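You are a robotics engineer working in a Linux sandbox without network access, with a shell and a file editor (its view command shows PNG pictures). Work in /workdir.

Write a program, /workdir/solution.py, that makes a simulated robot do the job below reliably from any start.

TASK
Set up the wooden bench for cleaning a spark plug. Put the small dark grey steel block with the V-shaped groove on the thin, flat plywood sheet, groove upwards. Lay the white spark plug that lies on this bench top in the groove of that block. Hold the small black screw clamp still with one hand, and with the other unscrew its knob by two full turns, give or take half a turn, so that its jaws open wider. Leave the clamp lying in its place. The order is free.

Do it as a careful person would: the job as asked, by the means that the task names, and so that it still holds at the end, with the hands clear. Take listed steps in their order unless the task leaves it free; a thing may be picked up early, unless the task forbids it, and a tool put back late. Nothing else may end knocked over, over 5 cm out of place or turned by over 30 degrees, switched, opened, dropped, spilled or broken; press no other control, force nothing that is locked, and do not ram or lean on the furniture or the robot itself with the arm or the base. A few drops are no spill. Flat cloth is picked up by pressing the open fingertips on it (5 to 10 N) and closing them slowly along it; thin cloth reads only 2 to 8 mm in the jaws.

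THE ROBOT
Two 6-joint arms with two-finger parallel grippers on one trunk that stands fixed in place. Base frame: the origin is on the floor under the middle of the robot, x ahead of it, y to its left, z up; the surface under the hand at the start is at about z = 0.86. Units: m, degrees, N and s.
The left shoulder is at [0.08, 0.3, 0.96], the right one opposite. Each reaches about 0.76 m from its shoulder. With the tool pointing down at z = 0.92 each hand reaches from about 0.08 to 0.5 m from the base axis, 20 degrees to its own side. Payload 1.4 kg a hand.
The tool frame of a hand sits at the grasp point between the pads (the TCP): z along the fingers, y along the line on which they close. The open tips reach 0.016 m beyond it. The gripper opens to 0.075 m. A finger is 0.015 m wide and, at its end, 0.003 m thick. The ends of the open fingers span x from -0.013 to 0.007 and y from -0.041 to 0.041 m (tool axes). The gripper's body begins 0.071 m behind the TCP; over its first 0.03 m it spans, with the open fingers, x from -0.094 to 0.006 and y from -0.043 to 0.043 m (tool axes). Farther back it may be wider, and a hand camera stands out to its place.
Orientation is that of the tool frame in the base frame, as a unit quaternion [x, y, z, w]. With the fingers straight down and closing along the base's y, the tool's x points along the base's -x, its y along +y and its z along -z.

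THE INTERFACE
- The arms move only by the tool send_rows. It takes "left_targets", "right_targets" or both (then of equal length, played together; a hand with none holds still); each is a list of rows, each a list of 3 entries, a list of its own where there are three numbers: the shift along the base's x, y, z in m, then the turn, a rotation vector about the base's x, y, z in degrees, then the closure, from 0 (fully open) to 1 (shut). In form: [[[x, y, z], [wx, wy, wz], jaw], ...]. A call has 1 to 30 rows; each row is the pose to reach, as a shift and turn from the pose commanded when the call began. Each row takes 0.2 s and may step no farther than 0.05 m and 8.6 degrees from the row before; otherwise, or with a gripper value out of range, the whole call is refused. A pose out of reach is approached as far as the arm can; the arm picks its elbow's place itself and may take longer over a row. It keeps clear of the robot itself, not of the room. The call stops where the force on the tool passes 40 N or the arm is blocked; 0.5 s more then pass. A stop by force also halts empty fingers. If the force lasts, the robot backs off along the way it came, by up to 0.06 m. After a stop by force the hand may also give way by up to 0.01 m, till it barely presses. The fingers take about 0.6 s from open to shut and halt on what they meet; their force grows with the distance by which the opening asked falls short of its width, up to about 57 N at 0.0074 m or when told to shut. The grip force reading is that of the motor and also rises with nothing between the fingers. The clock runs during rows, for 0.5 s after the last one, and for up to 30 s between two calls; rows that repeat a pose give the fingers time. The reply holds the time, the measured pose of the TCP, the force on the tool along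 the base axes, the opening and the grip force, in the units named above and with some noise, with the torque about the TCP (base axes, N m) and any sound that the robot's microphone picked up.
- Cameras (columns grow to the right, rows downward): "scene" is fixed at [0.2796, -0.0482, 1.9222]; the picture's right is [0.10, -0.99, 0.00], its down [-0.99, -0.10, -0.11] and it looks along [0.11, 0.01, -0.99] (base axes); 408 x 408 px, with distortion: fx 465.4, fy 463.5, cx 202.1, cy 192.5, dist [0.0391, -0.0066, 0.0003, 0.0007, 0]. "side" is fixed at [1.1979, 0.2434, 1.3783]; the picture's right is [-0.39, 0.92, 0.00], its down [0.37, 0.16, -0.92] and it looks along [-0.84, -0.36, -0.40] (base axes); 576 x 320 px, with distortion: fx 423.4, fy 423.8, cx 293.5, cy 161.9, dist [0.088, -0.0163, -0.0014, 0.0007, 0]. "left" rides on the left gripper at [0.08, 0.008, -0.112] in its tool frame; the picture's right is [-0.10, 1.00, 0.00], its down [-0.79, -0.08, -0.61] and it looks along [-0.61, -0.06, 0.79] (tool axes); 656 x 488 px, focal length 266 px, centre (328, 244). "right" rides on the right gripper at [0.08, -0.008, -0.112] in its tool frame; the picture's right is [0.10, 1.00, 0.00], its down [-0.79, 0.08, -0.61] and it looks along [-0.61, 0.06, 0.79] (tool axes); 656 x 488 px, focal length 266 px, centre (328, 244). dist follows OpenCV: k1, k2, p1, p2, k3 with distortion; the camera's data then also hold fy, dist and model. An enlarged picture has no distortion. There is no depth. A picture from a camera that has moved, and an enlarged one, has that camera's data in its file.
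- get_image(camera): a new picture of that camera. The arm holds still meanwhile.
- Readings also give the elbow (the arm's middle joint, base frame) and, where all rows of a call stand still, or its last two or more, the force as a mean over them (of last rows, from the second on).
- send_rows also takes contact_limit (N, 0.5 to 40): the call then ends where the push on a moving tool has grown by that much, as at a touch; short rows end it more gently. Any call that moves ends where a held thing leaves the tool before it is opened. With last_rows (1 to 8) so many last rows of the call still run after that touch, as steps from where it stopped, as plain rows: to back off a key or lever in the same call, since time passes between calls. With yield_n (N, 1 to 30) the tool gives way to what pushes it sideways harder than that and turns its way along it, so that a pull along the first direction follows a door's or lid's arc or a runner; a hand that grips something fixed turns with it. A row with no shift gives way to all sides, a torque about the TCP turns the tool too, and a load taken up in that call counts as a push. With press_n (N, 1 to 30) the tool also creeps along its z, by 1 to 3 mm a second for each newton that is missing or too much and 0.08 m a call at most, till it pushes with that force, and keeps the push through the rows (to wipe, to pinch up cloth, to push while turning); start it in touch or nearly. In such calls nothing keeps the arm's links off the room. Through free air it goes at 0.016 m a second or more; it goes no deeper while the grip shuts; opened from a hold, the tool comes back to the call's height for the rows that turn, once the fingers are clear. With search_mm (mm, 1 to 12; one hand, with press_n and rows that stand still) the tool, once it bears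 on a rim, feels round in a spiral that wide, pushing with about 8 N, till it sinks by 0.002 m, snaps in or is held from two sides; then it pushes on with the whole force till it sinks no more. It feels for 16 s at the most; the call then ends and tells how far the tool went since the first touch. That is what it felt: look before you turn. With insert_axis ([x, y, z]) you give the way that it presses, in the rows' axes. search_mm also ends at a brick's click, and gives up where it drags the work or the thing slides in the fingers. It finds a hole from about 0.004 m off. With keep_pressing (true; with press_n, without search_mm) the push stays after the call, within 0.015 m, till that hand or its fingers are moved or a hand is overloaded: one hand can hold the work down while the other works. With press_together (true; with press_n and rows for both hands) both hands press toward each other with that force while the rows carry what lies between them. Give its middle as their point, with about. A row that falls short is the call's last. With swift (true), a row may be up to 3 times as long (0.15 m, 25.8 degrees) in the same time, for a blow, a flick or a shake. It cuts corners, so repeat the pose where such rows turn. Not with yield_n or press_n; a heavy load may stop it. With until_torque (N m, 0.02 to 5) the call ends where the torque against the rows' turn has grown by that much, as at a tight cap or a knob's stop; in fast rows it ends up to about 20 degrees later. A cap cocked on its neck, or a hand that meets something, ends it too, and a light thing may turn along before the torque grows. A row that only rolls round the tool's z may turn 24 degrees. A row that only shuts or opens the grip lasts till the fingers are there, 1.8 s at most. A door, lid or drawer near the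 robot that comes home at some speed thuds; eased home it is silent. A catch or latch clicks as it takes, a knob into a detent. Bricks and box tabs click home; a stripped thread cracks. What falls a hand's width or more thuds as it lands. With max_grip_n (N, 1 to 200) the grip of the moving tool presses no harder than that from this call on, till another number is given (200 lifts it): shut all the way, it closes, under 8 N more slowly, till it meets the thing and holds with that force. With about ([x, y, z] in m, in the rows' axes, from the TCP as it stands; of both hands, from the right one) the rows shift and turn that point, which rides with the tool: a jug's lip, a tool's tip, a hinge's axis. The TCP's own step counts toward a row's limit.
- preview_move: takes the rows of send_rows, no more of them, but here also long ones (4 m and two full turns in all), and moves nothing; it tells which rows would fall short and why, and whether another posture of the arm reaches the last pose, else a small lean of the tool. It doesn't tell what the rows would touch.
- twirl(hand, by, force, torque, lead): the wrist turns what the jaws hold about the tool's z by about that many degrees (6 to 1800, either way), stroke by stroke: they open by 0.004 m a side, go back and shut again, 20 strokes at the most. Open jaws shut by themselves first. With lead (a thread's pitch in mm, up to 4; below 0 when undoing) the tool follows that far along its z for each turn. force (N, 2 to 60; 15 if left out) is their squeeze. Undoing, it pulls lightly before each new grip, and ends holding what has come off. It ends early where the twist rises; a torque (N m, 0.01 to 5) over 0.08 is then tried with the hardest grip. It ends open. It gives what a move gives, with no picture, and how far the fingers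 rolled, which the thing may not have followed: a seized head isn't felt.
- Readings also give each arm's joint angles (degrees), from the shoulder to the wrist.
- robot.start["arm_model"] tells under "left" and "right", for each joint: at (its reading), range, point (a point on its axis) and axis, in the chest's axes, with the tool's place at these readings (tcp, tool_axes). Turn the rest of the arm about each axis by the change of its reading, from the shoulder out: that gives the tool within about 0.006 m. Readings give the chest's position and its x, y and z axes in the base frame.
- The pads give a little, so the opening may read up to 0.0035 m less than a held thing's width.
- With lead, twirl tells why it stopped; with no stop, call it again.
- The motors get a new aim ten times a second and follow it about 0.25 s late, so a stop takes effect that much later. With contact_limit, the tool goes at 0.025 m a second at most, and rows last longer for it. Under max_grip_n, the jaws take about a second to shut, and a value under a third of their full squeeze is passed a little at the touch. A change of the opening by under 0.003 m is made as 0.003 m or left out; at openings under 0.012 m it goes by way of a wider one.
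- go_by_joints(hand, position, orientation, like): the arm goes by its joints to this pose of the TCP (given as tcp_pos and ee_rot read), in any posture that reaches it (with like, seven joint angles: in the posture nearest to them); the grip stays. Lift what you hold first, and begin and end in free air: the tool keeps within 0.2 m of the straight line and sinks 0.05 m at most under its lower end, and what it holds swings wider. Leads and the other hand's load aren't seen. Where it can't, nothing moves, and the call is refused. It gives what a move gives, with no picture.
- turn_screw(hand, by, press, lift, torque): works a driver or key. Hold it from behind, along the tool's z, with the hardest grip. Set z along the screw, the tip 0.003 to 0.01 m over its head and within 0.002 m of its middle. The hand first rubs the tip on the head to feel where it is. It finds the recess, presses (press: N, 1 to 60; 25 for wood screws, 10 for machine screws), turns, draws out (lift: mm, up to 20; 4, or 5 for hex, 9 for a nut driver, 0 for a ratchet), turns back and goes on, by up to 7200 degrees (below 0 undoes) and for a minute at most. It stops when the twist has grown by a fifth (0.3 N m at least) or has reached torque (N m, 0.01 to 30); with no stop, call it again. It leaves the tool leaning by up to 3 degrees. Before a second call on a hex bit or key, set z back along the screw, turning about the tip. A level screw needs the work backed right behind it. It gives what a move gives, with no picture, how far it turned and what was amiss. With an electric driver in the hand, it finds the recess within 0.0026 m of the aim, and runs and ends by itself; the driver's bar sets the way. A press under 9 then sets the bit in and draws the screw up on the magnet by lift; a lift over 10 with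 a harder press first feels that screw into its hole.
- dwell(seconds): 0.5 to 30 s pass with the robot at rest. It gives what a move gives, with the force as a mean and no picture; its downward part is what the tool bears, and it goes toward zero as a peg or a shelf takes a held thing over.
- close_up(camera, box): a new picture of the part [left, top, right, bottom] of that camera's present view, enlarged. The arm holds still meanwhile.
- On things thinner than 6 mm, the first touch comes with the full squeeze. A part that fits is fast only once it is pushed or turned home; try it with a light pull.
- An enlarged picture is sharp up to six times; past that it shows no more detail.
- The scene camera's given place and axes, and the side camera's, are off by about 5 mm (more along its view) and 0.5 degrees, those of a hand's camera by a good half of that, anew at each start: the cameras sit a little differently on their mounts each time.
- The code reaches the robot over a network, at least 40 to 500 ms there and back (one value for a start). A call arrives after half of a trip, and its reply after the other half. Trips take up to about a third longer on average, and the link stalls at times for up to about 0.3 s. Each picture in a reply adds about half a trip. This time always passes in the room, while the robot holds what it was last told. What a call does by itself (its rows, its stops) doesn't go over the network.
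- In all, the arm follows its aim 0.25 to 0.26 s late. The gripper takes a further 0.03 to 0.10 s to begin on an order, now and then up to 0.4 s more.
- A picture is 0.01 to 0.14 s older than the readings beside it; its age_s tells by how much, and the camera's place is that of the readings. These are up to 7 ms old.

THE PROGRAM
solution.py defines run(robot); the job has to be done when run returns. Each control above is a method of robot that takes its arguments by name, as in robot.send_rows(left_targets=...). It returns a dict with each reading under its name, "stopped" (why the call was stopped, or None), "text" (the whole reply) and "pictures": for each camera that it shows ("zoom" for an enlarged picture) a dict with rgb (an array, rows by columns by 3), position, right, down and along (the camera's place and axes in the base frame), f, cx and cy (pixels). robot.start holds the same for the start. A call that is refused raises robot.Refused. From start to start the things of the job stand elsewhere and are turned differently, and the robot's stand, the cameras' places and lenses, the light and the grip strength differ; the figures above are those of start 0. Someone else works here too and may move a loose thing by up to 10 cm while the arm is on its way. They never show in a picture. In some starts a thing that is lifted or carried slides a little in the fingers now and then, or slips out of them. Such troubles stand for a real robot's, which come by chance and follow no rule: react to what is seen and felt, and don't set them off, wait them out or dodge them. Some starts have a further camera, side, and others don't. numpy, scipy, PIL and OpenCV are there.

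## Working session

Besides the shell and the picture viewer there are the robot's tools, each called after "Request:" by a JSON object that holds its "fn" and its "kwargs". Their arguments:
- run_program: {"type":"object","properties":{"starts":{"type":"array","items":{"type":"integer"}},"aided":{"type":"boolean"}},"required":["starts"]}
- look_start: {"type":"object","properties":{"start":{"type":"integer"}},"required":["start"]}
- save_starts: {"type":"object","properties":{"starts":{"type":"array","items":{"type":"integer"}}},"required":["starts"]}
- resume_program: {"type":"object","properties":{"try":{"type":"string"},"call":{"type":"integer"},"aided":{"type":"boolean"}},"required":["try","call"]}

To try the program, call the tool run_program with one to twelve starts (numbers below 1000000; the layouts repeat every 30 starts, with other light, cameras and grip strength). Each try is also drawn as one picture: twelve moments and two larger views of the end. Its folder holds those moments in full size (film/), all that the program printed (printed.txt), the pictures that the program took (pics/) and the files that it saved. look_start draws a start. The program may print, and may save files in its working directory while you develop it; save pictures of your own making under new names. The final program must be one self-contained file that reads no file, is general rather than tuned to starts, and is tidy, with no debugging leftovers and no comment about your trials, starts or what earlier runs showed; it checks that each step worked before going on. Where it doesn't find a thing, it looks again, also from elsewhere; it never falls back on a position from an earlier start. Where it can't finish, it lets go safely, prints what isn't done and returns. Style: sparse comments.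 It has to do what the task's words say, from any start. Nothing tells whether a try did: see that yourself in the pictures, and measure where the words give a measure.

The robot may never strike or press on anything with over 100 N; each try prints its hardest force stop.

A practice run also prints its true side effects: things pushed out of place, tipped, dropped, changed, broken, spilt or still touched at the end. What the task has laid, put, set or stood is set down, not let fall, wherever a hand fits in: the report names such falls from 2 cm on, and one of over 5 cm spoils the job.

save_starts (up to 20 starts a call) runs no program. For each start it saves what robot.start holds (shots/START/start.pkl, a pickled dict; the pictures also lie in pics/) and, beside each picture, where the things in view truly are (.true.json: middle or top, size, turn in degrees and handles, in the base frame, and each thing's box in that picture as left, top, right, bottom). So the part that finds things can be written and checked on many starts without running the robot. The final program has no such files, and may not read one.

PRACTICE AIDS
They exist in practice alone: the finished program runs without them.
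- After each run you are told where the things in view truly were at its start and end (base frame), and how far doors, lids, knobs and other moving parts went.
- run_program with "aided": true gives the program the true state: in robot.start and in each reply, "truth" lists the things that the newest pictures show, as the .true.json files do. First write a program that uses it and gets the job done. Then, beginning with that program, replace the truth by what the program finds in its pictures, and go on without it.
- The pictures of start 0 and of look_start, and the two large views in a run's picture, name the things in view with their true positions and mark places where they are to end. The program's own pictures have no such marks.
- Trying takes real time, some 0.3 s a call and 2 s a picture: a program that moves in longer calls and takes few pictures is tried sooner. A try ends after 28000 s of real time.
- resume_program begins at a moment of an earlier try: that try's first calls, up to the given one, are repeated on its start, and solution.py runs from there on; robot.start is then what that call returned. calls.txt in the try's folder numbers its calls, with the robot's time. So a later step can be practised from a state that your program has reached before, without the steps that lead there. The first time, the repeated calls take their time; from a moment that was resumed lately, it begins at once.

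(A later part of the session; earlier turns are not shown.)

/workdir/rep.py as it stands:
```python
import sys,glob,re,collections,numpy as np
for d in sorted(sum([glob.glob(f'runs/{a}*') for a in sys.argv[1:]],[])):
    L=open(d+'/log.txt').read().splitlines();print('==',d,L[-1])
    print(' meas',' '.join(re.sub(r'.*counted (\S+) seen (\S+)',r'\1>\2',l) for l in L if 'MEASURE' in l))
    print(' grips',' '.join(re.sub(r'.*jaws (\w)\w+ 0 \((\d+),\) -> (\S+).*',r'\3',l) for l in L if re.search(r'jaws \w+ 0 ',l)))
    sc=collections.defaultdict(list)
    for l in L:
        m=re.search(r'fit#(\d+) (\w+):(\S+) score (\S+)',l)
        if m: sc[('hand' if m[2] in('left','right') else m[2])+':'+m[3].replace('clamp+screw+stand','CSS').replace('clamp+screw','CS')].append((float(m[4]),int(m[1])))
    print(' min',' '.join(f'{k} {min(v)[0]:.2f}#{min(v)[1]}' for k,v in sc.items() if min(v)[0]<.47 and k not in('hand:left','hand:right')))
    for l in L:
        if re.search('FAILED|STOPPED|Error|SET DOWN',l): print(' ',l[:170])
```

Request:
{"fn": "run_program", "kwargs": {"starts": [51,57,60,63,66,67,68,69,70,71,72,73]}}

```text
start 51: the program ran to its end; ended at 464 s after 215 calls; force stops 0; side effects: none; picture: runs/023_start51/film.png
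truly, at the start (base frame, m): vee block middle [0.512, 0.018, 0.873], turned 40.0 degrees; plywood backing board middle [0.505, -0.176, 0.863], turned 83.0 degrees; spark plug middle [0.462, 0.105, 0.869], turned -73.0 degrees; small screw clamp middle [0.599, 0.095, 0.944], turned 180.0 degrees; small screw clamp knob middle [0.528, 0.122, 0.944], turned to 0.0 degrees (shut -2880.0, open 3360.0); small screw clamp screw middle [0.585, 0.122, 0.944], slid to -0.0 (shut -0.024, open 0.028); drivers drawer middle [0.585, -0.41, 0.728], slid to 0.0 (shut 0.0, open 0.35); salt block middle [0.6, 0.109, 0.897], turned -90.0 degrees; bits drawer middle [0.585, 0.1, 0.728], slid to 0.0 (shut 0.0, open 0.35); left batten screw middle [0.715, 0.29, 0.904], slid to 0.0 (shut 0.0, open 0.02); middle batten screw middle [0.715, 0.22, 0.904], slid to 0.0 (shut 0.0, open 0.02); right batten screw middle [0.715, 0.15, 0.884], slid to 0.02 (shut 0.0, open 0.02); spliced cable piece middle [0.75, -0.33, 0.864], turned -87.0 degrees; steel parts dish middle [0.715, 0.47, 0.876], turned -90.0 degrees; pack H release button middle [0.732, -0.137, 0.881], slid to -0.0 (shut 0.0, open 0.003); spliced cable piece middle [0.79, -0.33, 0.864], turned -87.0 degrees
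truly, at the end (base frame, m): vee block middle [0.454, -0.113, 0.879], turned 33.0 degrees; plywood backing board middle [0.505, -0.176, 0.863], turned 83.0 degrees; spark plug middle [0.457, -0.115, 0.895], turned -62.0 degrees; small screw clamp middle [0.599, 0.093, 0.944], turned 177.0 degrees; small screw clamp knob middle [0.524, 0.124, 0.944], turned to -702.1 degrees (shut -2880.0, open 3360.0)
truly, parts that move: small screw clamp knob turns from -2880 (shut) to 3360 (open) degrees: 0 at the start, -702.3 to 0 on the way, -702.1 at the end; small screw clamp screw slides from -24 (shut) to 28 (open) mm: -0 at the start, -5.9 to -0 on the way, -5.9 at the end; drivers drawer slides from 0 (shut) to 350 (open) mm: 0 at the start, 0 to 0 on the way, 0 at the end; bits drawer slides from 0 (shut) to 350 (open) mm: 0 at the start, 0 to 0 on the way, 0 at the end; left batten screw slides from 0 (shut) to 20 (open) mm: 0 at the start, 0 to 0 on the way, 0 at the end; middle batten screw slides from 0 (shut) to 20 (open) mm: 0 at the start, 0 to 0 on the way, 0 at the end; right batten screw slides from 0 (shut) to 20 (open) mm: 20 at the start, 20 to 20 on the way, 20 at the end; pack H release button slides from 0 (shut) to 3 (open) mm: -0 at the start, -0 to -0 on the way, -0 at the end
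The bench is set up.

start 57: the program ran to its end; ended at 468 s after 210 calls; force stops 0; side effects: none; picture: runs/023_start57/film.png
truly, at the start (base frame, m): vee block middle [0.421, 0.027, 0.873], turned 178.0 degrees; plywood backing board middle [0.502, -0.243, 0.863], turned 90.0 degrees; spark plug middle [0.44, 0.354, 0.869], turned 70.0 degrees; small screw clamp middle [0.599, 0.095, 0.944], turned 180.0 degrees; small screw clamp knob middle [0.528, 0.122, 0.944], turned to 0.0 degrees (shut -2880.0, open 3360.0); small screw clamp screw middle [0.585, 0.122, 0.944], slid to -0.0 (shut -0.024, open 0.028); drivers drawer middle [0.585, -0.41, 0.728], slid to 0.0 (shut 0.0, open 0.35); salt block middle [0.6, 0.109, 0.897], turned -90.0 degrees; bits drawer middle [0.585, 0.1, 0.728], slid to 0.0 (shut 0.0, open 0.35); left batten screw middle [0.715, 0.29, 0.904], slid to 0.0 (shut 0.0, open 0.02); middle batten screw middle [0.715, 0.22, 0.904], slid to 0.0 (shut 0.0, open 0.02); right batten screw middle [0.715, 0.15, 0.884], slid to 0.02 (shut 0.0, open 0.02); spliced cable piece middle [0.75, -0.33, 0.864], turned -87.0 degrees; steel parts dish middle [0.715, 0.47, 0.876], turned -90.0 degrees; pack H release button middle [0.732, -0.137, 0.881], slid to -0.0 (shut 0.0, open 0.003); spliced cable piece middle [0.79, -0.33, 0.864], turned -87.0 degrees
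truly, at the end (base frame, m): vee block middle [0.482, -0.181, 0.879], turned 40.0 degrees; plywood backing board middle [0.502, -0.243, 0.863], turned 90.0 degrees; spark plug middle [0.482, -0.183, 0.894], turned -50.0 degrees; small screw clamp middle [0.602, 0.095, 0.944], turned 178.0 degrees; small screw clamp knob middle [0.526, 0.125, 0.944], turned to -724.6 degrees (shut -2880.0, open 3360.0)
truly, parts that move: small screw clamp knob turns from -2880 (shut) to 3360 (open) degrees: 0 at the start, -724.6 to 0 on the way, -724.6 at the end; small screw clamp screw slides from -24 (shut) to 28 (open) mm: -0 at the start, -6 to -0 on the way, -6 at the end; drivers drawer slides from 0 (shut) to 350 (open) mm: 0 at the start, 0 to 0 on the way, 0 at the end; bits drawer slides from 0 (shut) to 350 (open) mm: 0 at the start, 0 to 0 on the way, 0 at the end; left batten screw slides from 0 (shut) to 20 (open) mm: 0 at the start, 0 to 0 on the way, 0 at the end; middle batten screw slides from 0 (shut) to 20 (open) mm: 0 at the start, 0 to 0 on the way, 0 at the end; right batten screw slides from 0 (shut) to 20 (open) mm: 20 at the start, 20 to 20 on the way, 20 at the end; pack H release button slides from 0 (shut) to 3 (open) mm: -0 at the start, -0 to -0 on the way, -0 at the end
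The bench is set up.

start 60: the program ran to its end; ended at 1018 s after 439 calls; force stops 0; side effects: none; picture: runs/023_start60/film.png
truly, at the start (base frame, m): vee block middle [0.495, -0.011, 0.873], turned 97.0 degrees; plywood backing board middle [0.484, -0.235, 0.863], turned -144.0 degrees; spark plug middle [0.424, 0.152, 0.869], turned -128.0 degrees; small screw clamp middle [0.549, 0.045, 0.944], turned 180.0 degrees; small screw clamp knob middle [0.478, 0.072, 0.944], turned to 0.0 degrees (shut -2880.0, open 3360.0); drivers drawer middle [0.535, -0.46, 0.728], slid to 0.0 (shut 0.0, open 0.35); small screw clamp screw middle [0.535, 0.072, 0.944], slid to -0.0 (shut -0.024, open 0.028); left batten screw middle [0.665, 0.24, 0.904], slid to 0.0 (shut 0.0, open 0.02); salt block middle [0.55, 0.059, 0.897], turned -90.0 degrees; steel parts dish middle [0.665, 0.42, 0.876], turned -90.0 degrees; middle batten screw middle [0.665, 0.17, 0.904], slid to 0.0 (shut 0.0, open 0.02); pack H release button middle [0.682, -0.187, 0.881], slid to -0.0 (shut 0.0, open 0.003); spliced cable piece middle [0.7, -0.38, 0.864], turned -87.0 degrees; bits drawer middle [0.535, 0.05, 0.728], slid to 0.0 (shut 0.0, open 0.35); trimmer spares drawer middle [0.535, 0.56, 0.728], slid to 0.0 (shut 0.0, open 0.35); right batten screw middle [0.665, 0.1, 0.884], slid to 0.02 (shut 0.0, open 0.02)
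truly, at the end (base frame, m): vee block middle [0.476, -0.262, 0.879], turned 86.0 degrees; plywood backing board middle [0.484, -0.235, 0.863], turned -144.0 degrees; spark plug middle [0.479, -0.263, 0.894], turned 176.0 degrees; small screw clamp middle [0.549, 0.046, 0.944], turned 179.0 degrees; small screw clamp knob middle [0.473, 0.075, 0.944], turned to -724.0 degrees (shut -2880.0, open 3360.0); trimmer spares drawer middle [0.535, 0.56, 0.728], slid to 0.0 (shut 0.0, open 0.35); drivers drawer middle [0.535, -0.46, 0.728], slid to 0.0 (shut 0.0, open 0.35)
truly, parts that move: small screw clamp knob turns from -2880 (shut) to 3360 (open) degrees: 0 at the start, -724 to 0 on the way, -724 at the end; drivers drawer slides from 0 (shut) to 350 (open) mm: 0 at the start, 0 to 0 on the way, 0 at the end; small screw clamp screw slides from -24 (shut) to 28 (open) mm: -0 at the start, -6 to -0 on the way, -6 at the end; left batten screw slides from 0 (shut) to 20 (open) mm: 0 at the start, 0 to 0 on the way, 0 at the end; middle batten screw slides from 0 (shut) to 20 (open) mm: 0 at the start, 0 to 0 on the way, 0 at the end; pack H release button slides from 0 (shut) to 3 (open) mm: -0 at the start, -0 to -0 on the way, -0 at the end; bits drawer slides from 0 (shut) to 350 (open) mm: 0 at the start, 0 to 0 on the way, 0 at the end; trimmer spares drawer slides from 0 (shut) to 350 (open) mm: 0 at the start, 0 to 0 on the way, 0 at the end
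Trouble: the right arm was stopped: stopped in row 5 (right hand): the held thing left the tool; the commanded pose is now the measured one.
Trouble: the right arm was stopped: stopped in row 5 (right hand): the held thing left the tool; the commanded pose is now the measured one.
Trouble: the block is not where it was.
Trouble: the block is not where it was.
Trouble: the block is not where it was.
Trouble: the block is not where it was.
Trouble: the right arm was stopped: stopped in row 6 (right hand): the held thing left the tool; the commanded pose is now the measured one.
The bench is set up.

start 63: the program ran to its end; ended at 485 s after 229 calls; force stops 0; side effects: none; picture: runs/023_start63/film.png
truly, at the start (base frame, m): vee block middle [0.472, 0.171, 0.873], turned -95.0 degrees; plywood backing board middle [0.575, -0.18, 0.863], turned -92.0 degrees; spark plug middle [0.448, 0.32, 0.869], turned 168.0 degrees; small screw clamp middle [0.599, 0.145, 0.944], turned 180.0 degrees; small screw clamp knob middle [0.528, 0.172, 0.944], turned to 0.0 degrees (shut -2880.0, open 3360.0); small screw clamp screw middle [0.585, 0.172, 0.944], slid to -0.0 (shut -0.024, open 0.028); salt block middle [0.6, 0.159, 0.897], turned -90.0 degrees; drivers drawer middle [0.585, -0.36, 0.728], slid to 0.0 (shut 0.0, open 0.35); bits drawer middle [0.585, 0.15, 0.728], slid to 0.0 (shut 0.0, open 0.35); middle batten screw middle [0.715, 0.27, 0.904], slid to 0.0 (shut 0.0, open 0.02); left batten screw middle [0.715, 0.34, 0.904], slid to 0.0 (shut 0.0, open 0.02); right batten screw middle [0.715, 0.2, 0.884], slid to 0.02 (shut 0.0, open 0.02); spliced cable piece middle [0.75, -0.28, 0.864], turned -87.0 degrees; steel parts dish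 middle [0.715, 0.52, 0.876], turned -90.0 degrees; spliced cable piece middle [0.79, -0.28, 0.864], turned -87.0 degrees; pack H release button middle [0.732, -0.087, 0.881], slid to -0.0 (shut 0.0, open 0.003)
truly, at the end (base frame, m): vee block middle [0.527, -0.118, 0.879], turned -142.0 degrees; plywood backing board middle [0.575, -0.18, 0.863], turned -92.0 degrees; spark plug middle [0.529, -0.123, 0.894], turned 128.0 degrees; small screw clamp middle [0.602, 0.145, 0.944], turned 178.0 degrees; small screw clamp knob middle [0.527, 0.175, 0.944], turned to -714.3 degrees (shut -2880.0, open 3360.0)
truly, parts that move: small screw clamp knob turns from -2880 (shut) to 3360 (open) degrees: 0 at the start, -714.3 to 0 on the way, -714.3 at the end; small screw clamp screw slides from -24 (shut) to 28 (open) mm: -0 at the start, -6 to -0 on the way, -6 at the end; drivers drawer slides from 0 (shut) to 350 (open) mm: 0 at the start, 0 to 0 on the way, 0 at the end; bits drawer slides from 0 (shut) to 350 (open) mm: 0 at the start, 0 to 0 on the way, 0 at the end; middle batten screw slides from 0 (shut) to 20 (open) mm: 0 at the start, 0 to 0 on the way, 0 at the end; left batten screw slides from 0 (shut) to 20 (open) mm: 0 at the start, 0 to 0 on the way, 0 at the end; right batten screw slides from 0 (shut) to 20 (open) mm: 20 at the start, 20 to 20 on the way, 20 at the end; pack H release button slides from 0 (shut) to 3 (open) mm: -0 at the start, -0 to -0 on the way, -0 at the end
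The bench is set up.

start 66: the program ran to its end; ended at 605 s after 276 calls; force stops 0; side effects: none; picture: runs/023_start66/film.png
truly, at the start (base frame, m): vee block middle [0.475, 0.02, 0.873], turned 148.0 degrees; plywood backing board middle [0.616, -0.222, 0.863], turned -107.0 degrees; spark plug middle [0.542, 0.295, 0.869], turned -102.0 degrees; small screw clamp middle [0.649, 0.045, 0.944], turned 180.0 degrees; small screw clamp knob middle [0.578, 0.072, 0.944], turned to 0.0 degrees (shut -2880.0, open 3360.0); drivers drawer middle [0.635, -0.46, 0.728], slid to 0.0 (shut 0.0, open 0.35); small screw clamp screw middle [0.635, 0.072, 0.944], slid to -0.0 (shut -0.024, open 0.028); salt block middle [0.65, 0.059, 0.897], turned -90.0 degrees; left batten screw middle [0.765, 0.24, 0.904], slid to 0.0 (shut 0.0, open 0.02); bits drawer middle [0.635, 0.05, 0.728], slid to 0.0 (shut 0.0, open 0.35); trimmer spares drawer middle [0.635, 0.56, 0.728], slid to 0.0 (shut 0.0, open 0.35); steel parts dish middle [0.765, 0.42, 0.876], turned -90.0 degrees; middle batten screw middle [0.765, 0.17, 0.904], slid to 0.0 (shut 0.0, open 0.02); pack H release button middle [0.782, -0.187, 0.881], slid to -0.0 (shut 0.0, open 0.003); spliced cable piece middle [0.8, -0.38, 0.864], turned -87.0 degrees; right batten screw middle [0.765, 0.1, 0.884], slid to 0.02 (shut 0.0, open 0.02)
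truly, at the end (base frame, m): vee block middle [0.529, -0.295, 0.879], turned 83.0 degrees; plywood backing board middle [0.616, -0.222, 0.863], turned -107.0 degrees; spark plug middle [0.535, -0.296, 0.895], turned 173.0 degrees; small screw clamp middle [0.652, 0.045, 0.944], turned 178.0 degrees; small screw clamp knob middle [0.576, 0.074, 0.944], turned to -725.0 degrees (shut -2880.0, open 3360.0)
truly, parts that move: small screw clamp knob turns from -2880 (shut) to 3360 (open) degrees: 0 at the start, -725 to 0 on the way, -725 at the end; drivers drawer slides from 0 (shut) to 350 (open) mm: 0 at the start, 0 to 0 on the way, 0 at the end; small screw clamp screw slides from -24 (shut) to 28 (open) mm: -0 at the start, -6 to -0 on the way, -6 at the end; left batten screw slides from 0 (shut) to 20 (open) mm: 0 at the start, 0 to 0 on the way, 0 at the end; bits drawer slides from 0 (shut) to 350 (open) mm: 0 at the start, 0 to 0 on the way, 0 at the end; trimmer spares drawer slides from 0 (shut) to 350 (open) mm: 0 at the start, 0 to 0 on the way, 0 at the end; middle batten screw slides from 0 (shut) to 20 (open) mm: 0 at the start, 0 to 0 on the way, 0 at the end; pack H release button slides from 0 (shut) to 3 (open) mm: -0 at the start, -0 to -0 on the way, -0 at the end
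Trouble: the block is not where it was.
The bench is set up.

start 67: the program ran to its end; ended at 752 s after 291 calls; force stops 1, the hardest at 40 N; side effects: none; picture: runs/023_start67/film.png
truly, at the start (base frame, m): vee block middle [0.374, 0.043, 0.873], turned 84.0 degrees; plywood backing board middle [0.468, -0.186, 0.863], turned -86.0 degrees; spark plug middle [0.463, 0.29, 0.869], turned -91.0 degrees; small screw clamp middle [0.549, 0.045, 0.944], turned 180.0 degrees; small screw clamp knob middle [0.478, 0.072, 0.944], turned to 0.0 degrees (shut -2880.0, open 3360.0); drivers drawer middle [0.535, -0.46, 0.728], slid to 0.0 (shut 0.0, open 0.35); small screw clamp screw middle [0.535, 0.072, 0.944], slid to -0.0 (shut -0.024, open 0.028); left batten screw middle [0.665, 0.24, 0.904], slid to 0.0 (shut 0.0, open 0.02); salt block middle [0.55, 0.059, 0.897], turned -90.0 degrees; steel parts dish middle [0.665, 0.42, 0.876], turned -90.0 degrees; middle batten screw middle [0.665, 0.17, 0.904], slid to 0.0 (shut 0.0, open 0.02); bits drawer middle [0.535, 0.05, 0.728], slid to 0.0 (shut 0.0, open 0.35); right batten screw middle [0.665, 0.1, 0.884], slid to 0.02 (shut 0.0, open 0.02); trimmer spares drawer middle [0.535, 0.56, 0.728], slid to 0.0 (shut 0.0, open 0.35); heat gun trigger middle [0.7, -0.19, 0.992], slid to -0.0 (shut 0.0, open 0.007); drill battery pack middle [0.73, -0.195, 0.885], turned -10.0 degrees
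truly, at the end (base frame, m): vee block middle [0.443, -0.091, 0.879], turned 44.0 degrees; plywood backing board middle [0.468, -0.186, 0.863], turned -86.0 degrees; spark plug middle [0.443, -0.091, 0.895], turned -46.0 degrees; small screw clamp middle [0.548, 0.044, 0.944], turned 175.0 degrees; small screw clamp knob middle [0.474, 0.079, 0.944], turned to -698.8 degrees (shut -2880.0, open 3360.0); drivers drawer middle [0.535, -0.46, 0.728], slid to 0.0 (shut 0.0, open 0.35)
truly, parts that move: small screw clamp knob turns from -2880 (shut) to 3360 (open) degrees: 0 at the start, -698.8 to 0.2 on the way, -698.8 at the end; drivers drawer slides from 0 (shut) to 350 (open) mm: 0 at the start, 0 to 0 on the way, 0 at the end; small screw clamp screw slides from -24 (shut) to 28 (open) mm: -0 at the start, -5.8 to -0 on the way, -5.8 at the end; left batten screw slides from 0 (shut) to 20 (open) mm: 0 at the start, 0 to 0 on the way, 0 at the end; middle batten screw slides from 0 (shut) to 20 (open) mm: 0 at the start, 0 to 0 on the way, 0 at the end; bits drawer slides from 0 (shut) to 350 (open) mm: 0 at the start, 0 to 0 on the way, 0 at the end; right batten screw slides from 0 (shut) to 20 (open) mm: 20 at the start, 20 to 20 on the way, 20 at the end; trimmer spares drawer slides from 0 (shut) to 350 (open) mm: 0 at the start, 0 to 0 on the way, 0 at the end
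Trouble: the left arm was stopped: stopped in row 7 (right hand): the force on the tool passed its limit at 40 N (the readings are from after the stop); the commanded pose is now the measured one.
Trouble: the block is not where it was.
The bench is set up.

start 68: the program ran to its end; ended at 574 s after 242 calls; force stops 0; side effects: none; picture: runs/023_start68/film.png
truly, at the start (base frame, m): vee block middle [0.563, 0.041, 0.873], turned 68.0 degrees; plywood backing board middle [0.528, -0.169, 0.863], turned -76.0 degrees; spark plug middle [0.558, 0.351, 0.869], turned 41.0 degrees; small screw clamp middle [0.599, 0.145, 0.944], turned 180.0 degrees; small screw clamp knob middle [0.528, 0.172, 0.944], turned to 0.0 degrees (shut -2880.0, open 3360.0); small screw clamp screw middle [0.585, 0.172, 0.944], slid to -0.0 (shut -0.024, open 0.028); salt block middle [0.6, 0.159, 0.897], turned -90.0 degrees; drivers drawer middle [0.585, -0.36, 0.728], slid to 0.0 (shut 0.0, open 0.35); bits drawer middle [0.585, 0.15, 0.728], slid to 0.0 (shut 0.0, open 0.35); middle batten screw middle [0.715, 0.27, 0.904], slid to 0.0 (shut 0.0, open 0.02); left batten screw middle [0.715, 0.34, 0.904], slid to 0.0 (shut 0.0, open 0.02); spliced cable piece middle [0.75, -0.28, 0.864], turned -87.0 degrees; steel parts dish middle [0.715, 0.52, 0.876], turned -90.0 degrees; pack J release button middle [0.762, -0.452, 0.881], slid to -0.0 (shut 0.0, open 0.003); spliced cable piece middle [0.79, -0.28, 0.864], turned -87.0 degrees; driver drill chuck middle [0.715, 0.115, 1.036], turned to 0.0 degrees (shut 0.0, open 360.0)
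truly, at the end (base frame, m): vee block middle [0.531, -0.107, 0.879], turned 34.0 degrees; plywood backing board middle [0.528, -0.169, 0.863], turned -76.0 degrees; spark plug middle [0.531, -0.107, 0.895], turned -59.0 degrees; small screw clamp middle [0.601, 0.145, 0.944], turned 177.0 degrees; small screw clamp knob middle [0.526, 0.175, 0.944], turned to -698.7 degrees (shut -2880.0, open 3360.0)
truly, parts that move: small screw clamp knob turns from -2880 (shut) to 3360 (open) degrees: 0 at the start, -698.7 to 0 on the way, -698.7 at the end; small screw clamp screw slides from -24 (shut) to 28 (open) mm: -0 at the start, -5.8 to -0 on the way, -5.8 at the end; drivers drawer slides from 0 (shut) to 350 (open) mm: 0 at the start, 0 to 0 on the way, 0 at the end; bits drawer slides from 0 (shut) to 350 (open) mm: 0 at the start, 0 to 0 on the way, 0 at the end; middle batten screw slides from 0 (shut) to 20 (open) mm: 0 at the start, 0 to 0 on the way, 0 at the end; left batten screw slides from 0 (shut) to 20 (open) mm: 0 at the start, 0 to 0 on the way, 0 at the end; pack J release button slides from 0 (shut) to 3 (open) mm: -0 at the start, -0 to -0 on the way, -0 at the end; driver drill chuck turns from 0 (shut) to 360 (open) degrees: 0 at the start, 0 to 0 on the way, 0 at the end
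Trouble: the plug is not where it was.
The bench is set up.

start 69: the program ran to its end; ended at 525 s after 226 calls; force stops 0; side effects: none; picture: runs/023_start69/film.png
truly, at the start (base frame, m): vee block middle [0.445, 0.017, 0.873], turned 76.0 degrees; plywood backing board middle [0.492, -0.195, 0.863], turned -100.0 degrees; spark plug middle [0.439, 0.168, 0.869], turned 176.0 degrees; small screw clamp middle [0.599, 0.045, 0.944], turned 180.0 degrees; small screw clamp knob middle [0.528, 0.072, 0.944], turned to 0.0 degrees (shut -2880.0, open 3360.0); drivers drawer middle [0.585, -0.46, 0.728], slid to 0.0 (shut 0.0, open 0.35); small screw clamp screw middle [0.585, 0.072, 0.944], slid to -0.0 (shut -0.024, open 0.028); salt block middle [0.6, 0.059, 0.897], turned -90.0 degrees; left batten screw middle [0.715, 0.24, 0.904], slid to 0.0 (shut 0.0, open 0.02); steel parts dish middle [0.715, 0.42, 0.876], turned -90.0 degrees; middle batten screw middle [0.715, 0.17, 0.904], slid to 0.0 (shut 0.0, open 0.02); pack H release button middle [0.732, -0.187, 0.881], slid to -0.0 (shut 0.0, open 0.003); bits drawer middle [0.585, 0.05, 0.728], slid to 0.0 (shut 0.0, open 0.35); trimmer spares drawer middle [0.585, 0.56, 0.728], slid to 0.0 (shut 0.0, open 0.35); spliced cable piece middle [0.75, -0.38, 0.864], turned -87.0 degrees; right batten screw middle [0.715, 0.1, 0.884], slid to 0.02 (shut 0.0, open 0.02)
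truly, at the end (base frame, m): vee block middle [0.474, -0.105, 0.879], turned 70.0 degrees; plywood backing board middle [0.492, -0.195, 0.863], turned -100.0 degrees; spark plug middle [0.481, -0.107, 0.895], turned 160.0 degrees; small screw clamp middle [0.604, 0.046, 0.944], turned 177.0 degrees; small screw clamp knob middle [0.528, 0.077, 0.944], turned to -724.4 degrees (shut -2880.0, open 3360.0)
truly, parts that move: small screw clamp knob turns from -2880 (shut) to 3360 (open) degrees: 0 at the start, -724.4 to 0 on the way, -724.4 at the end; drivers drawer slides from 0 (shut) to 350 (open) mm: 0 at the start, 0 to 0 on the way, 0 at the end; small screw clamp screw slides from -24 (shut) to 28 (open) mm: -0 at the start, -6 to -0 on the way, -6 at the end; left batten screw slides from 0 (shut) to 20 (open) mm: 0 at the start, 0 to 0 on the way, 0 at the end; middle batten screw slides from 0 (shut) to 20 (open) mm: 0 at the start, 0 to 0 on the way, 0 at the end; pack H release button slides from 0 (shut) to 3 (open) mm: -0 at the start, -0 to -0 on the way, -0 at the end; bits drawer slides from 0 (shut) to 350 (open) mm: 0 at the start, 0 to 0 on the way, 0 at the end; trimmer spares drawer slides from 0 (shut) to 350 (open) mm: 0 at the start, 0 to 0 on the way, 0 at the end
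Trouble: the right arm was stopped: stopped in row 12 (right hand): the held thing left the tool; the commanded pose is now the measured one.
The bench is set up.

start 70: the program ran to its end; ended at 609 s after 258 calls; force stops 0; side effects: none; picture: runs/023_start70/film.png
truly, at the start (base frame, m): vee block middle [0.436, 0.004, 0.873], turned 48.0 degrees; plywood backing board middle [0.527, -0.32, 0.863], turned 80.0 degrees; spark plug middle [0.432, 0.26, 0.869], turned -173.0 degrees; small screw clamp middle [0.599, 0.045, 0.944], turned 180.0 degrees; small screw clamp knob middle [0.528, 0.072, 0.944], turned to 0.0 degrees (shut -2880.0, open 3360.0); drivers drawer middle [0.585, -0.46, 0.728], slid to 0.0 (shut 0.0, open 0.35); pack H release button middle [0.732, -0.187, 0.881], slid to -0.0 (shut 0.0, open 0.003); spliced cable piece middle [0.75, -0.38, 0.864], turned -87.0 degrees; small screw clamp screw middle [0.585, 0.072, 0.944], slid to -0.0 (shut -0.024, open 0.028); salt block middle [0.6, 0.059, 0.897], turned -90.0 degrees; drill battery pack middle [0.78, -0.195, 0.885], turned -10.0 degrees; spliced cable piece middle [0.79, -0.38, 0.864], turned -87.0 degrees; bits drawer middle [0.585, 0.05, 0.728], slid to 0.0 (shut 0.0, open 0.35); heat gun middle [0.755, -0.191, 0.99], turned -10.0 degrees; left batten screw middle [0.715, 0.24, 0.904], slid to 0.0 (shut 0.0, open 0.02); trimmer spares drawer middle [0.585, 0.56, 0.728], slid to 0.0 (shut 0.0, open 0.35)
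truly, at the end (base frame, m): vee block middle [0.504, -0.33, 0.879], turned -48.0 degrees; plywood backing board middle [0.527, -0.32, 0.863], turned 81.0 degrees; spark plug middle [0.508, -0.327, 0.894], turned -138.0 degrees; small screw clamp middle [0.601, 0.045, 0.944], turned 178.0 degrees; small screw clamp knob middle [0.525, 0.076, 0.944], turned to -698.9 degrees (shut -2880.0, open 3360.0)
truly, parts that move: small screw clamp knob turns from -2880 (shut) to 3360 (open) degrees: 0 at the start, -698.9 to 0 on the way, -698.9 at the end; drivers drawer slides from 0 (shut) to 350 (open) mm: 0 at the start, 0 to 0 on the way, 0 at the end; pack H release button slides from 0 (shut) to 3 (open) mm: -0 at the start, -0 to -0 on the way, -0 at the end; small screw clamp screw slides from -24 (shut) to 28 (open) mm: -0 at the start, -5.8 to -0 on the way, -5.8 at the end; bits drawer slides from 0 (shut) to 350 (open) mm: 0 at the start, 0 to 0 on the way, 0 at the end; left batten screw slides from 0 (shut) to 20 (open) mm: 0 at the start, 0 to 0 on the way, 0 at the end; trimmer spares drawer slides from 0 (shut) to 350 (open) mm: 0 at the start, 0 to 0 on the way, 0 at the end; pack J release button slides from 0 (shut) to 3 (open) mm: -0 at the start, -0 to -0 on the way, -0 at the end
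Trouble: the block is not where it was.
The bench is set up.

start 71: the program ran to its end; ended at 585 s after 267 calls; force stops 0; side effects: none; picture: runs/023_start71/film.png
truly, at the start (base frame, m): vee block middle [0.528, 0.088, 0.873], turned -67.0 degrees; plywood backing board middle [0.608, -0.154, 0.863], turned 87.0 degrees; spark plug middle [0.561, 0.246, 0.869], turned 145.0 degrees; small screw clamp middle [0.649, 0.045, 0.944], turned 180.0 degrees; small screw clamp knob middle [0.578, 0.072, 0.944], turned to 0.0 degrees (shut -2880.0, open 3360.0); drivers drawer middle [0.635, -0.46, 0.728], slid to 0.0 (shut 0.0, open 0.35); small screw clamp screw middle [0.635, 0.072, 0.944], slid to -0.0 (shut -0.024, open 0.028); salt block middle [0.65, 0.059, 0.897], turned -90.0 degrees; left batten screw middle [0.765, 0.24, 0.904], slid to 0.0 (shut 0.0, open 0.02); bits drawer middle [0.635, 0.05, 0.728], slid to 0.0 (shut 0.0, open 0.35); trimmer spares drawer middle [0.635, 0.56, 0.728], slid to 0.0 (shut 0.0, open 0.35); steel parts dish middle [0.765, 0.42, 0.876], turned -90.0 degrees; middle batten screw middle [0.765, 0.17, 0.904], slid to 0.0 (shut 0.0, open 0.02); pack H release button middle [0.782, -0.187, 0.881], slid to -0.0 (shut 0.0, open 0.003); spliced cable piece middle [0.8, -0.38, 0.864], turned -87.0 degrees; right batten screw middle [0.765, 0.1, 0.884], slid to 0.02 (shut 0.0, open 0.02)
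truly, at the end (base frame, m): vee block middle [0.559, -0.053, 0.879], turned -123.0 degrees; plywood backing board middle [0.608, -0.154, 0.863], turned 87.0 degrees; spark plug middle [0.564, -0.056, 0.895], turned 145.0 degrees; small screw clamp middle [0.655, 0.044, 0.944], turned 176.0 degrees; small screw clamp knob middle [0.58, 0.076, 0.944], turned to -752.3 degrees (shut -2880.0, open 3360.0)
truly, parts that move: small screw clamp knob turns from -2880 (shut) to 3360 (open) degrees: 0 at the start, -752.3 to 0 on the way, -752.3 at the end; drivers drawer slides from 0 (shut) to 350 (open) mm: 0 at the start, 0 to 0 on the way, 0 at the end; small screw clamp screw slides from -24 (shut) to 28 (open) mm: -0 at the start, -6.3 to -0 on the way, -6.3 at the end; left batten screw slides from 0 (shut) to 20 (open) mm: 0 at the start, 0 to 0 on the way, 0 at the end; bits drawer slides from 0 (shut) to 350 (open) mm: 0 at the start, 0 to 0 on the way, 0 at the end; trimmer spares drawer slides from 0 (shut) to 350 (open) mm: 0 at the start, 0 to 0 on the way, 0 at the end; middle batten screw slides from 0 (shut) to 20 (open) mm: 0 at the start, 0 to 0 on the way, 0 at the end; pack H release button slides from 0 (shut) to 3 (open) mm: -0 at the start, -0 to -0 on the way, -0 at the end
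Trouble: the block is not where it was.
The bench is set up.

start 72: the program ran to its end; ended at 619 s after 264 calls; force stops 0; side effects: backing board was pushed out of place; picture: runs/023_start72/film.png
truly, at the start (base frame, m): vee block middle [0.511, -0.009, 0.873], turned -41.0 degrees; plywood backing board middle [0.623, -0.271, 0.863], turned 90.0 degrees; spark plug middle [0.543, 0.101, 0.869], turned -139.0 degrees; small screw clamp middle [0.649, -0.005, 0.944], turned 180.0 degrees; small screw clamp knob middle [0.578, 0.022, 0.944], turned to 0.0 degrees (shut -2880.0, open 3360.0); drivers drawer middle [0.635, -0.51, 0.728], slid to 0.0 (shut 0.0, open 0.35); trimmer spares drawer middle [0.635, 0.51, 0.728], slid to 0.0 (shut 0.0, open 0.35); small screw clamp screw middle [0.635, 0.022, 0.944], slid to -0.0 (shut -0.024, open 0.028); left batten screw middle [0.765, 0.19, 0.904], slid to 0.0 (shut 0.0, open 0.02); salt block middle [0.65, 0.009, 0.897], turned -90.0 degrees; pack H release button middle [0.782, -0.237, 0.881], slid to -0.0 (shut 0.0, open 0.003); middle batten screw middle [0.765, 0.12, 0.904], slid to 0.0 (shut 0.0, open 0.02); bits drawer middle [0.635, 0.0, 0.728], slid to 0.0 (shut 0.0, open 0.35); spliced cable piece middle [0.8, -0.43, 0.864], turned -87.0 degrees; sponge middle [0.765, 0.53, 0.878]; drill battery pack middle [0.83, -0.245, 0.885], turned -10.0 degrees
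truly, at the end (base frame, m): vee block middle [0.629, -0.326, 0.879], turned -88.0 degrees; plywood backing board middle [0.66, -0.383, 0.863], turned 102.0 degrees; spark plug middle [0.63, -0.326, 0.895], turned -173.0 degrees; small screw clamp middle [0.65, -0.004, 0.944], turned 178.0 degrees; small screw clamp knob middle [0.574, 0.026, 0.944], turned to -726.9 degrees (shut -2880.0, open 3360.0)
truly, parts that move: small screw clamp knob turns from -2880 (shut) to 3360 (open) degrees: 0 at the start, -726.9 to 0 on the way, -726.9 at the end; drivers drawer slides from 0 (shut) to 350 (open) mm: 0 at the start, 0 to 0 on the way, 0 at the end; trimmer spares drawer slides from 0 (shut) to 350 (open) mm: 0 at the start, 0 to 0 on the way, 0 at the end; small screw clamp screw slides from -24 (shut) to 28 (open) mm: -0 at the start, -6.1 to -0 on the way, -6.1 at the end; left batten screw slides from 0 (shut) to 20 (open) mm: 0 at the start, 0 to 0 on the way, 0 at the end; pack H release button slides from 0 (shut) to 3 (open) mm: -0 at the start, -0 to -0 on the way, -0 at the end; middle batten screw slides from 0 (shut) to 20 (open) mm: 0 at the start, 0 to 0 on the way, 0 at the end; bits drawer slides from 0 (shut) to 350 (open) mm: 0 at the start, 0 to 0 on the way, 0 at the end
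Trouble: the block is not where it was.
Trouble: the sheet is not where it was.
The bench is set up.

start 73: the program ran to its end; ended at 513 s after 207 calls; force stops 0; side effects: none; picture: runs/023_start73/film.png
truly, at the start (base frame, m): vee block middle [0.46, 0.009, 0.873], turned 107.0 degrees; plywood backing board middle [0.534, -0.249, 0.863], turned -96.0 degrees; spark plug middle [0.441, 0.094, 0.869], turned -177.0 degrees; small screw clamp middle [0.599, 0.045, 0.944], turned 180.0 degrees; small screw clamp knob middle [0.528, 0.072, 0.944], turned to 0.0 degrees (shut -2880.0, open 3360.0); drivers drawer middle [0.585, -0.46, 0.728], slid to 0.0 (shut 0.0, open 0.35); small screw clamp screw middle [0.585, 0.072, 0.944], slid to -0.0 (shut -0.024, open 0.028); salt block middle [0.6, 0.059, 0.897], turned -90.0 degrees; left batten screw middle [0.715, 0.24, 0.904], slid to 0.0 (shut 0.0, open 0.02); steel parts dish middle [0.715, 0.42, 0.876], turned -90.0 degrees; middle batten screw middle [0.715, 0.17, 0.904], slid to 0.0 (shut 0.0, open 0.02); bits drawer middle [0.585, 0.05, 0.728], slid to 0.0 (shut 0.0, open 0.35); pack H release button middle [0.732, -0.187, 0.881], slid to -0.0 (shut 0.0, open 0.003); trimmer spares drawer middle [0.585, 0.56, 0.728], slid to 0.0 (shut 0.0, open 0.35); spliced cable piece middle [0.75, -0.38, 0.864], turned -87.0 degrees; right batten screw middle [0.715, 0.1, 0.884], slid to 0.02 (shut 0.0, open 0.02)
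truly, at the end (base frame, m): vee block middle [0.551, -0.27, 0.879], turned 93.0 degrees; plywood backing board middle [0.534, -0.249, 0.863], turned -96.0 degrees; spark plug middle [0.557, -0.269, 0.895], turned -177.0 degrees; small screw clamp middle [0.6, 0.046, 0.944], turned 179.0 degrees; small screw clamp knob middle [0.524, 0.074, 0.944], turned to -727.3 degrees (shut -2880.0, open 3360.0)
truly, parts that move: small screw clamp knob turns from -2880 (shut) to 3360 (open) degrees: 0 at the start, -727.3 to 0.1 on the way, -727.3 at the end; drivers drawer slides from 0 (shut) to 350 (open) mm: 0 at the start, 0 to 0 on the way, 0 at the end; small screw clamp screw slides from -24 (shut) to 28 (open) mm: -0 at the start, -6.1 to -0 on the way, -6.1 at the end; left batten screw slides from 0 (shut) to 20 (open) mm: 0 at the start, 0 to 0 on the way, 0 at the end; middle batten screw slides from 0 (shut) to 20 (open) mm: 0 at the start, 0 to 0 on the way, 0 at the end; bits drawer slides from 0 (shut) to 350 (open) mm: 0 at the start, 0 to 0 on the way, 0 at the end; pack H release button slides from 0 (shut) to 3 (open) mm: -0 at the start, -0 to -0 on the way, -0 at the end; trimmer spares drawer slides from 0 (shut) to 350 (open) mm: 0 at the start, 0 to 0 on the way, 0 at the end
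The bench is set up.
```

```bash
cd /workdir; python rep.py 023_start72 023_start67 023_start60 | cut -c1-220; echo; awk '/PLAN block/{c++} c>=1' runs/023_start72/log.txt | head -48 | cut -c1-185
```

```text
== runs/023_start60 [439 t1011] cpu 82.763038774
 meas 0.00>0.00 3.30>3.07 6.00>5.85 5.85>5.84 5.84>5.96
 grips 17.7 16.1 16.1 15.9 16.1 15.9 16.1 16.1 15.9 16.1 15.9 16.1 15.9 16.1 16.1 15.9 16.1 15.9 49.9 49.9 21.9 20.0 20.0 19.3 20.0 21.9 19.1
 min hand:block 0.19#74
  [163 t422] STOPPED stopped in row 5 (right hand): the held thing left the tool; the commanded pose is now the measured one
  [163 t422] FAILED the right arm was stopped: stopped in row 5 (right hand): the held thing left the tool; the commanded pose is now the measured one
  [188 t488] STOPPED stopped in row 5 (right hand): the held thing left the tool; the commanded pose is now the measured one
  [188 t488] FAILED the right arm was stopped: stopped in row 5 (right hand): the held thing left the tool; the commanded pose is now the measured one
  [222 t559] SET DOWN block (448.3,-279.2,866.0 h-4.0 t0.3) in hand [ 3.49  0.14 -5.82] [-0.93  2.86 -0.04] width 0.0219
  [253 t620] FAILED the block is not where it was
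  [255 t630] SET DOWN plug (426.9,164.5,869.2 h-128.7 t0.1) in hand [-4.03 -0.11 -0.23] [-0.09 -0.88 -0.1 ] width 0.02
  [287 t695] FAILED the block is not where it was
  [289 t705] SET DOWN plug (432.3,170.3,869.3 h-128.6 t0.0) in hand [-4.57 -0.03 -0.28] [ 0.11 -0.57 -0.38] width 0.02
  [321 t772] FAILED the block is not where it was
  [323 t782] SET DOWN plug (438.1,177.8,869.3 h-128.5 t0.1) in hand [-1.18  0.01 -1.69] [ 0.03  0.61 -0.04] width 0.0193
  [355 t850] FAILED the block is not where it was
  [357 t861] SET DOWN plug (446.5,184.7,869.3 h-128.7 t0.1) in hand [-3.61 -0.02 -1.16] [-0.15 -0.22  0.05] width 0.02
  [387 t923] STOPPED stopped in row 6 (right hand): the held thing left the tool; the commanded pose is now the measured one
  [387 t923] FAILED the right arm was stopped: stopped in row 6 (right hand): the held thing left the tool; the commanded pose is now the measured one
  [420 t990] SET DOWN plug (475.3,-258.7,894.4 h176.8 t14.9) in hand [-3.09  0.02  1.71] [ 0.06 -0.96  0.12] width 0.0191
== runs/023_start67 [291 t744] cpu 68.224154
 meas 0.00>0.00 1.47>1.18 4.48>4.61 6.00>5.86 5.86>5.78 5.78>5.84
 grips 17.8 16.0 16.2 16.0 16.1 17.8 16.2 16.0 16.1 16.0 16.1 16.1 16.0 16.0 16.0 16.1 16.1 16.0 16.0 21.8 18.8
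 min scene:sheet 0.31#32 scene:block 0.20#43 hand:block 0.06#41
  [57 t154] STOPPED stopped in row 7 (right hand): the force on the tool passed its limit at 40 N (the readings are from after the stop); the commanded pose is now the meas
  [57 t154] FAILED the left arm was stopped: stopped in row 7 (right hand): the force on the tool passed its limit at 40 N (the readings are from after the stop); the comma
  [202 t547] FAILED the block is not where it was
  [231 t624] SET DOWN block (439.0,-86.6,865.7 h134.1 t0.3) in hand [-0.49 -0.04 -0.66] [0.26 1.49 0.21] width 0.0218
  [269 t713] SET DOWN plug (432.2,-79.4,894.2 h-46.5 t15.0) in hand [ 1.96 -0.03  2.13] [0.72 0.13 0.22] width 0.0174
== runs/023_start72 [264 t612] cpu 50.298378963
 meas 0.00>0.00 3.30>3.03 6.00>5.82 5.82>5.99 5.99>6.15
 grips 17.8 16.1 16.1 15.8 16.1 16.1 16.1 16.1 15.9 16.2 15.9 16.1 15.9 16.1 16.1 16.1 16.1 15.9 21.9 21.9 20.1
 min scene:sheet 0.07#36 scene:block 0.05#27 hand:block 0.04#25 side:sheet 0.30#37 hand:sheet 0.04#38
  [149 t382] FAILED the block is not where it was
  [180 t452] FAILED the sheet is not where it was
  [181 t459] SET DOWN block (540.1,-82.7,860.0 h54.5 t0.1) in hand [10.68  0.07 16.77] [-0.06  0.73  0.85] width 0.0215
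  [211 t524] SET DOWN block (630.2,-329.1,866.1 h2.3 t0.1) in hand [-1.06 -0.05 -3.33] [-0.24  1.37 -0.1 ] width 0.0219
  [243 t588] SET DOWN plug (639.8,-326.9,894.5 h-178.0 t0.2) in hand [ 1.99  0.07 -0.18] [0.94 1.65 0.65] width 0.0199

[147 t374] PLAN block right cost 3.5 w0.022 pick (507.7,-12.1,882.0 h-130.9 t149.9) drop (599.2,-251.5,888.1 h-170.2 t150.0) goal (604.3,-250.6,866.0 h9.8 t0.0) final True askew 0
[149 t382] fit#25 right:block score 0.04 [0.04] [1.] step [ 0.9 -0.3 -0.1] [0.  0.  0.1] at (510.4,-7.5,859.7 h49.2 t0.1) 0.1s
[149 t382] FAILED the block is not where it was
[152 t391] fit#26 scene:sheet score 0.80 [0.8] [1.] step [ 0.1 -0.1  0.4] [-0.  0. -0.] at (623.5,-270.3,859.6 h89.8 t0.0) 0.4s
[153 t391] fit#27 scene:block score 0.05 [0.07] [1.] step [-12.1  14.7  -3.1] [-0.1  0.4  2. ] at (507.5,10.7,859.9 h47.1 t0.1) 0.2s
[155 t399] fit#28 right:block score 0.04 [0.04] [1.] step [5.5 0.9 1.2] [-0.2  2.5 -0.8] at (507.3,-4.1,860.1 h51.7 t0.2) 0.2s
[157 t406]   cand block 0.61(540.0,-83.5,860.0 h52.5 t0.0) 0.09(428.5,31.0,860.0 h90.0 t0.0) 0.12(417.5,43.0,860.0 h7.5 t0.0)
[158 t406]   cand block 0.17(428.5,434.0,860.0 h97.5 t0.0) 0.17(425.5,462.5,860.0 h90.0 t0.0) 0.14(413.0,446.0,860.0 h0.0 t0.0)
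[159 t406]   cand block 0.22(535.5,-89.5,860.0 h52.5 t0.0) 0.17(427.0,-410.5,860.0 h75.0 t0.0) 0.07(449.5,-258.5,860.0 h90.0 t0.0)
[160 t406] fit#29 scene:block score 0.58 [0.58] [1.] step [ 0.2 -0.1  0.2] [ 0.1 -0.4 -2. ] at (540.0,-83.7,859.8 h54.5 t0.1) 0.2s
[160 t406] find block scene True (539.5,-83.5,860.0 h54.5 t0.1) 1.8s
[162 t415] fit#30 right:block score 0.58 [0.58] [1.] step [ 1.  -2.1  1.8] [0.1 0.3 0.2] at (539.4,-82.2,857.3 h54.7 t0.2) 0.2s
[164 t421] fit#31 scene:plug score 0.56 [0.56] [1.] step [-0.5 -0.1  0. ] [-0.  -0.  -0.1] at (548.2,107.3,869.0 h-139.1 t0.0) 0.3s
[164 t421] PLAN block right cost 3.5 w0.022 pick (536.8,-87.5,882.1 h-125.4 t150.0) drop (599.2,-251.4,888.1 h-170.2 t150.0) goal (604.4,-250.5,866.0 h9.8 t0.0) final True askew 0
[166 t429] fit#32 right:block score 0.56 [0.56] [1.] step [ 0.  -0.1  0.8] [ 0.2 -0.  -0. ] at (540.3,-82.8,859.6 h54.5 t0.2) 0.2s
[166 t429] PLAN block right cost 3.5 w0.022 pick (537.0,-87.3,882.1 h-125.4 t150.0) drop (599.5,-251.1,888.1 h-170.2 t150.0) goal (604.6,-250.2,866.0 h9.8 t0.0) final True askew 0
[168 t433] fit#33 right:block score 0.60 [0.6] [1.] step [-1.4 -1.4 -0.4] [ 0.4 -0.  -0. ] at (540.9,-84.5,858.9 h54.5 t0.4) 0.1s
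[170 t436] fit#34 right:block score 0.59 [0.6] [1.] step [ 1.8  1.5 -0.2] [ 0.2  0.1 -0.1] at (538.9,-81.7,861.3 h54.7 t0.3) 0.1s
[173 t443] settle right 2 calls, before [-1.82 -1.13 -2.04] left [0.18 0.17 1.07] [-0.03 -0.12  0.17] sag [-0.03  0.01  0.06 -0.13 -0.04  0.11]
[174 t445] jaws right 0 (30,) -> 21.9 grip 27.9 F [-3.1, -0.9, 0.2] tool (537.1,-87.2,881.0 h-125.4 t150.2)
[177 t452] fit#35 right:block score 0.43 [0.49] [0.82] step [  1.6 -20.5   6.7] [ 0.8 -0.5  0.8] at (595.1,-242.5,862.5 h9.9 t2.8) 0.2s
[178 t452] fit#36 scene:sheet score 0.07 [0.07] [0.76] step [-0. -0. -0.] [ 0. -0. -0.] at (623.9,-269.4,860.0 h89.8 t0.0) 0.0s
[179 t452] fit#37 side:sheet score 0.30 [0.33] [0.65] step [-43.7 -18.   -9.7] [ 0.7 -1.6  0.2] at (663.1,-289.2,879.8 h91.4 t0.9) 0.2s
[180 t452] fit#38 right:sheet score 0.04 [0.04] [0.67] step [ 0.  -0.1  0. ] [0. 0. 0.] at (623.9,-269.4,859.9 h89.8 t0.0) 0.4s
[180 t452] FAILED the sheet is not where it was
[181 t459] SET DOWN block (540.1,-82.7,860.0 h54.5 t0.1) in hand [10.68  0.07 16.77] [-0.06  0.73  0.85] width 0.0215
[185 t467] settle right 3 calls, before [-2.59 -0.32 -2.78] left [-0.99 -0.13 -2.29] [-0.08  0.25 -0.17] sag [ 0.03 -0.56 -0.35 -1.05  0.18  0.03]
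[187 t471] settle right 1 calls, before [-1.69 -1.41 -3.08] left [-2.3  -0.71 -2.79] [-0.21  0.71 -0.04] sag [ 0.03 -0.56 -0.35 -1.05  0.18  0.03]
[188 t472] jaws right 40 () -> 40.4 grip 0.1 F [-3.2, -1.3, 0.5] tool (539.7,-85.1,902.5 h-125.2 t149.6)
[191 t481] fit#39 scene:sheet score 0.27 [0.29] [1.] step [-9.3 -8.5  1.5] [  0.1  -2.6 -12.1] at (636.5,-267.9,860.2 h102.2 t0.1) 0.4s
[193 t487] fit#40 right:sheet score 0.26 [0.27] [0.77] step [7.8 5.  9.8] [-0.9 11.7 -4.4] at (636.2,-264.0,860.7 h102.4 t0.4) 0.5s
[195 t493]   cand sheet 0.59(661.0,-383.0,860.0 h102.0 t0.0) 0.34(654.0,-348.0,860.0 h102.0 t0.0) 0.34(692.5,-337.5,860.0 h12.0 t0.0)
[196 t493]   cand sheet 0.29(556.0,-49.5,860.0 h90.0 t0.0) 0.28(556.0,276.0,860.0 h90.0 t0.0) 0.28(594.5,-49.5,860.0 h0.0 t0.0)
[197 t493] fit#41 scene:sheet score 0.81 [0.81] [0.86] step [-1.3  0.5  1. ] [-0.1 -0.2 -0.2] at (661.6,-381.8,858.9 h102.2 t0.2) 0.5s
[197 t493] find sheet scene True (661.6,-382.8,860.0 h102.2 t0.1) 1.1s
[198 t493] fit#42 scene:block score 0.55 [0.55] [1.] step [-0.4 -1.8  0.5] [0.1 0.3 1.2] at (541.8,-83.5,859.9 h53.3 t0.1) 0.2s
[199 t493] fit#43 scene:plug score 0.55 [0.55] [1.] step [ 0.3 -0.1  0. ] [-0.  -0.  -0.1] at (547.8,107.5,869.0 h-139.0 t0.0) 0.3s
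[199 t493] PLAN block right cost 4.1 w0.022 pick (537.8,-87.2,882.1 h-126.6 t150.0) drop (624.4,-329.3,888.2 h-177.8 t150.0) goal (629.7,-329.1,866.1 h2.2 t0.1) final True askew 0
[201 t504] fit#44 right:block score 0.62 [0.62] [1.] step [-2.5  0.5  2.7] [-0.3 -0.3 -0.4] at (544.1,-85.0,859.5 h53.2 t0.6) 0.2s
[201 t504] PLAN block right cost 4.1 w0.022 pick (538.2,-87.3,882.1 h-126.6 t150.0) drop (624.8,-329.4,888.2 h-177.8 t150.0) goal (630.1,-329.2,866.1 h2.2 t0.1) final True askew 0
[203 t509] fit#45 right:block score 0.58 [0.58] [1.] step [ 1.9  0.1 -0.6] [0.5 0.1 0.2] at (539.4,-82.6,860.2 h53.3 t0.6) 0.1s
[205 t512] fit#46 right:block score 0.58 [0.59] [1.] step [2.2 1.2 0.1] [ 0.1  0.2 -0. ] at (539.8,-81.3,860.9 h53.5 t0.2) 0.1s
[206 t515] settle right 0 calls, before [ 0.05 -1.03 -0.26] left [ 0.05 -1.03 -0.26] [ 0.07  0.41 -0.22] sag [-0.01  0.34 -0.46  0.26 -0.03  0.16]
[207 t517] jaws right 0 (30,) -> 21.9 grip 26.8 F [-1.5, -1.6, 1.3] tool (537.5,-85.7,879.3 h-126.5 t150.2)
[210 t524] fit#47 right:block score 0.59 [0.6] [0.49] step [-0.3  0.5 -0.5] [1.4 0.4 0.2] at (627.2,-328.3,885.3 h2.5 t2.4) 0.1s
[211 t524] fit#48 scene:sheet score 0.77 [0.77] [0.73] step [ 0.1 -0.2  0.5] [-0.1 -0.1  0. ] at (661.3,-382.0,859.5 h102.2 t0.2) 0.2s
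[211 t524] SET DOWN block (630.2,-329.1,866.1 h2.3 t0.1) in hand [-1.06 -0.05 -3.33] [-0.24  1.37 -0.1 ] width 0.0219
[214 t531] settle right 2 calls, before [1.44 0.49 2.61] left [-0.06  0.6  -0.42] [-0.11  0.38 -0.06] sag [-0.06 -0.83 -0.18 -0.76 -0.1   0.12]
```

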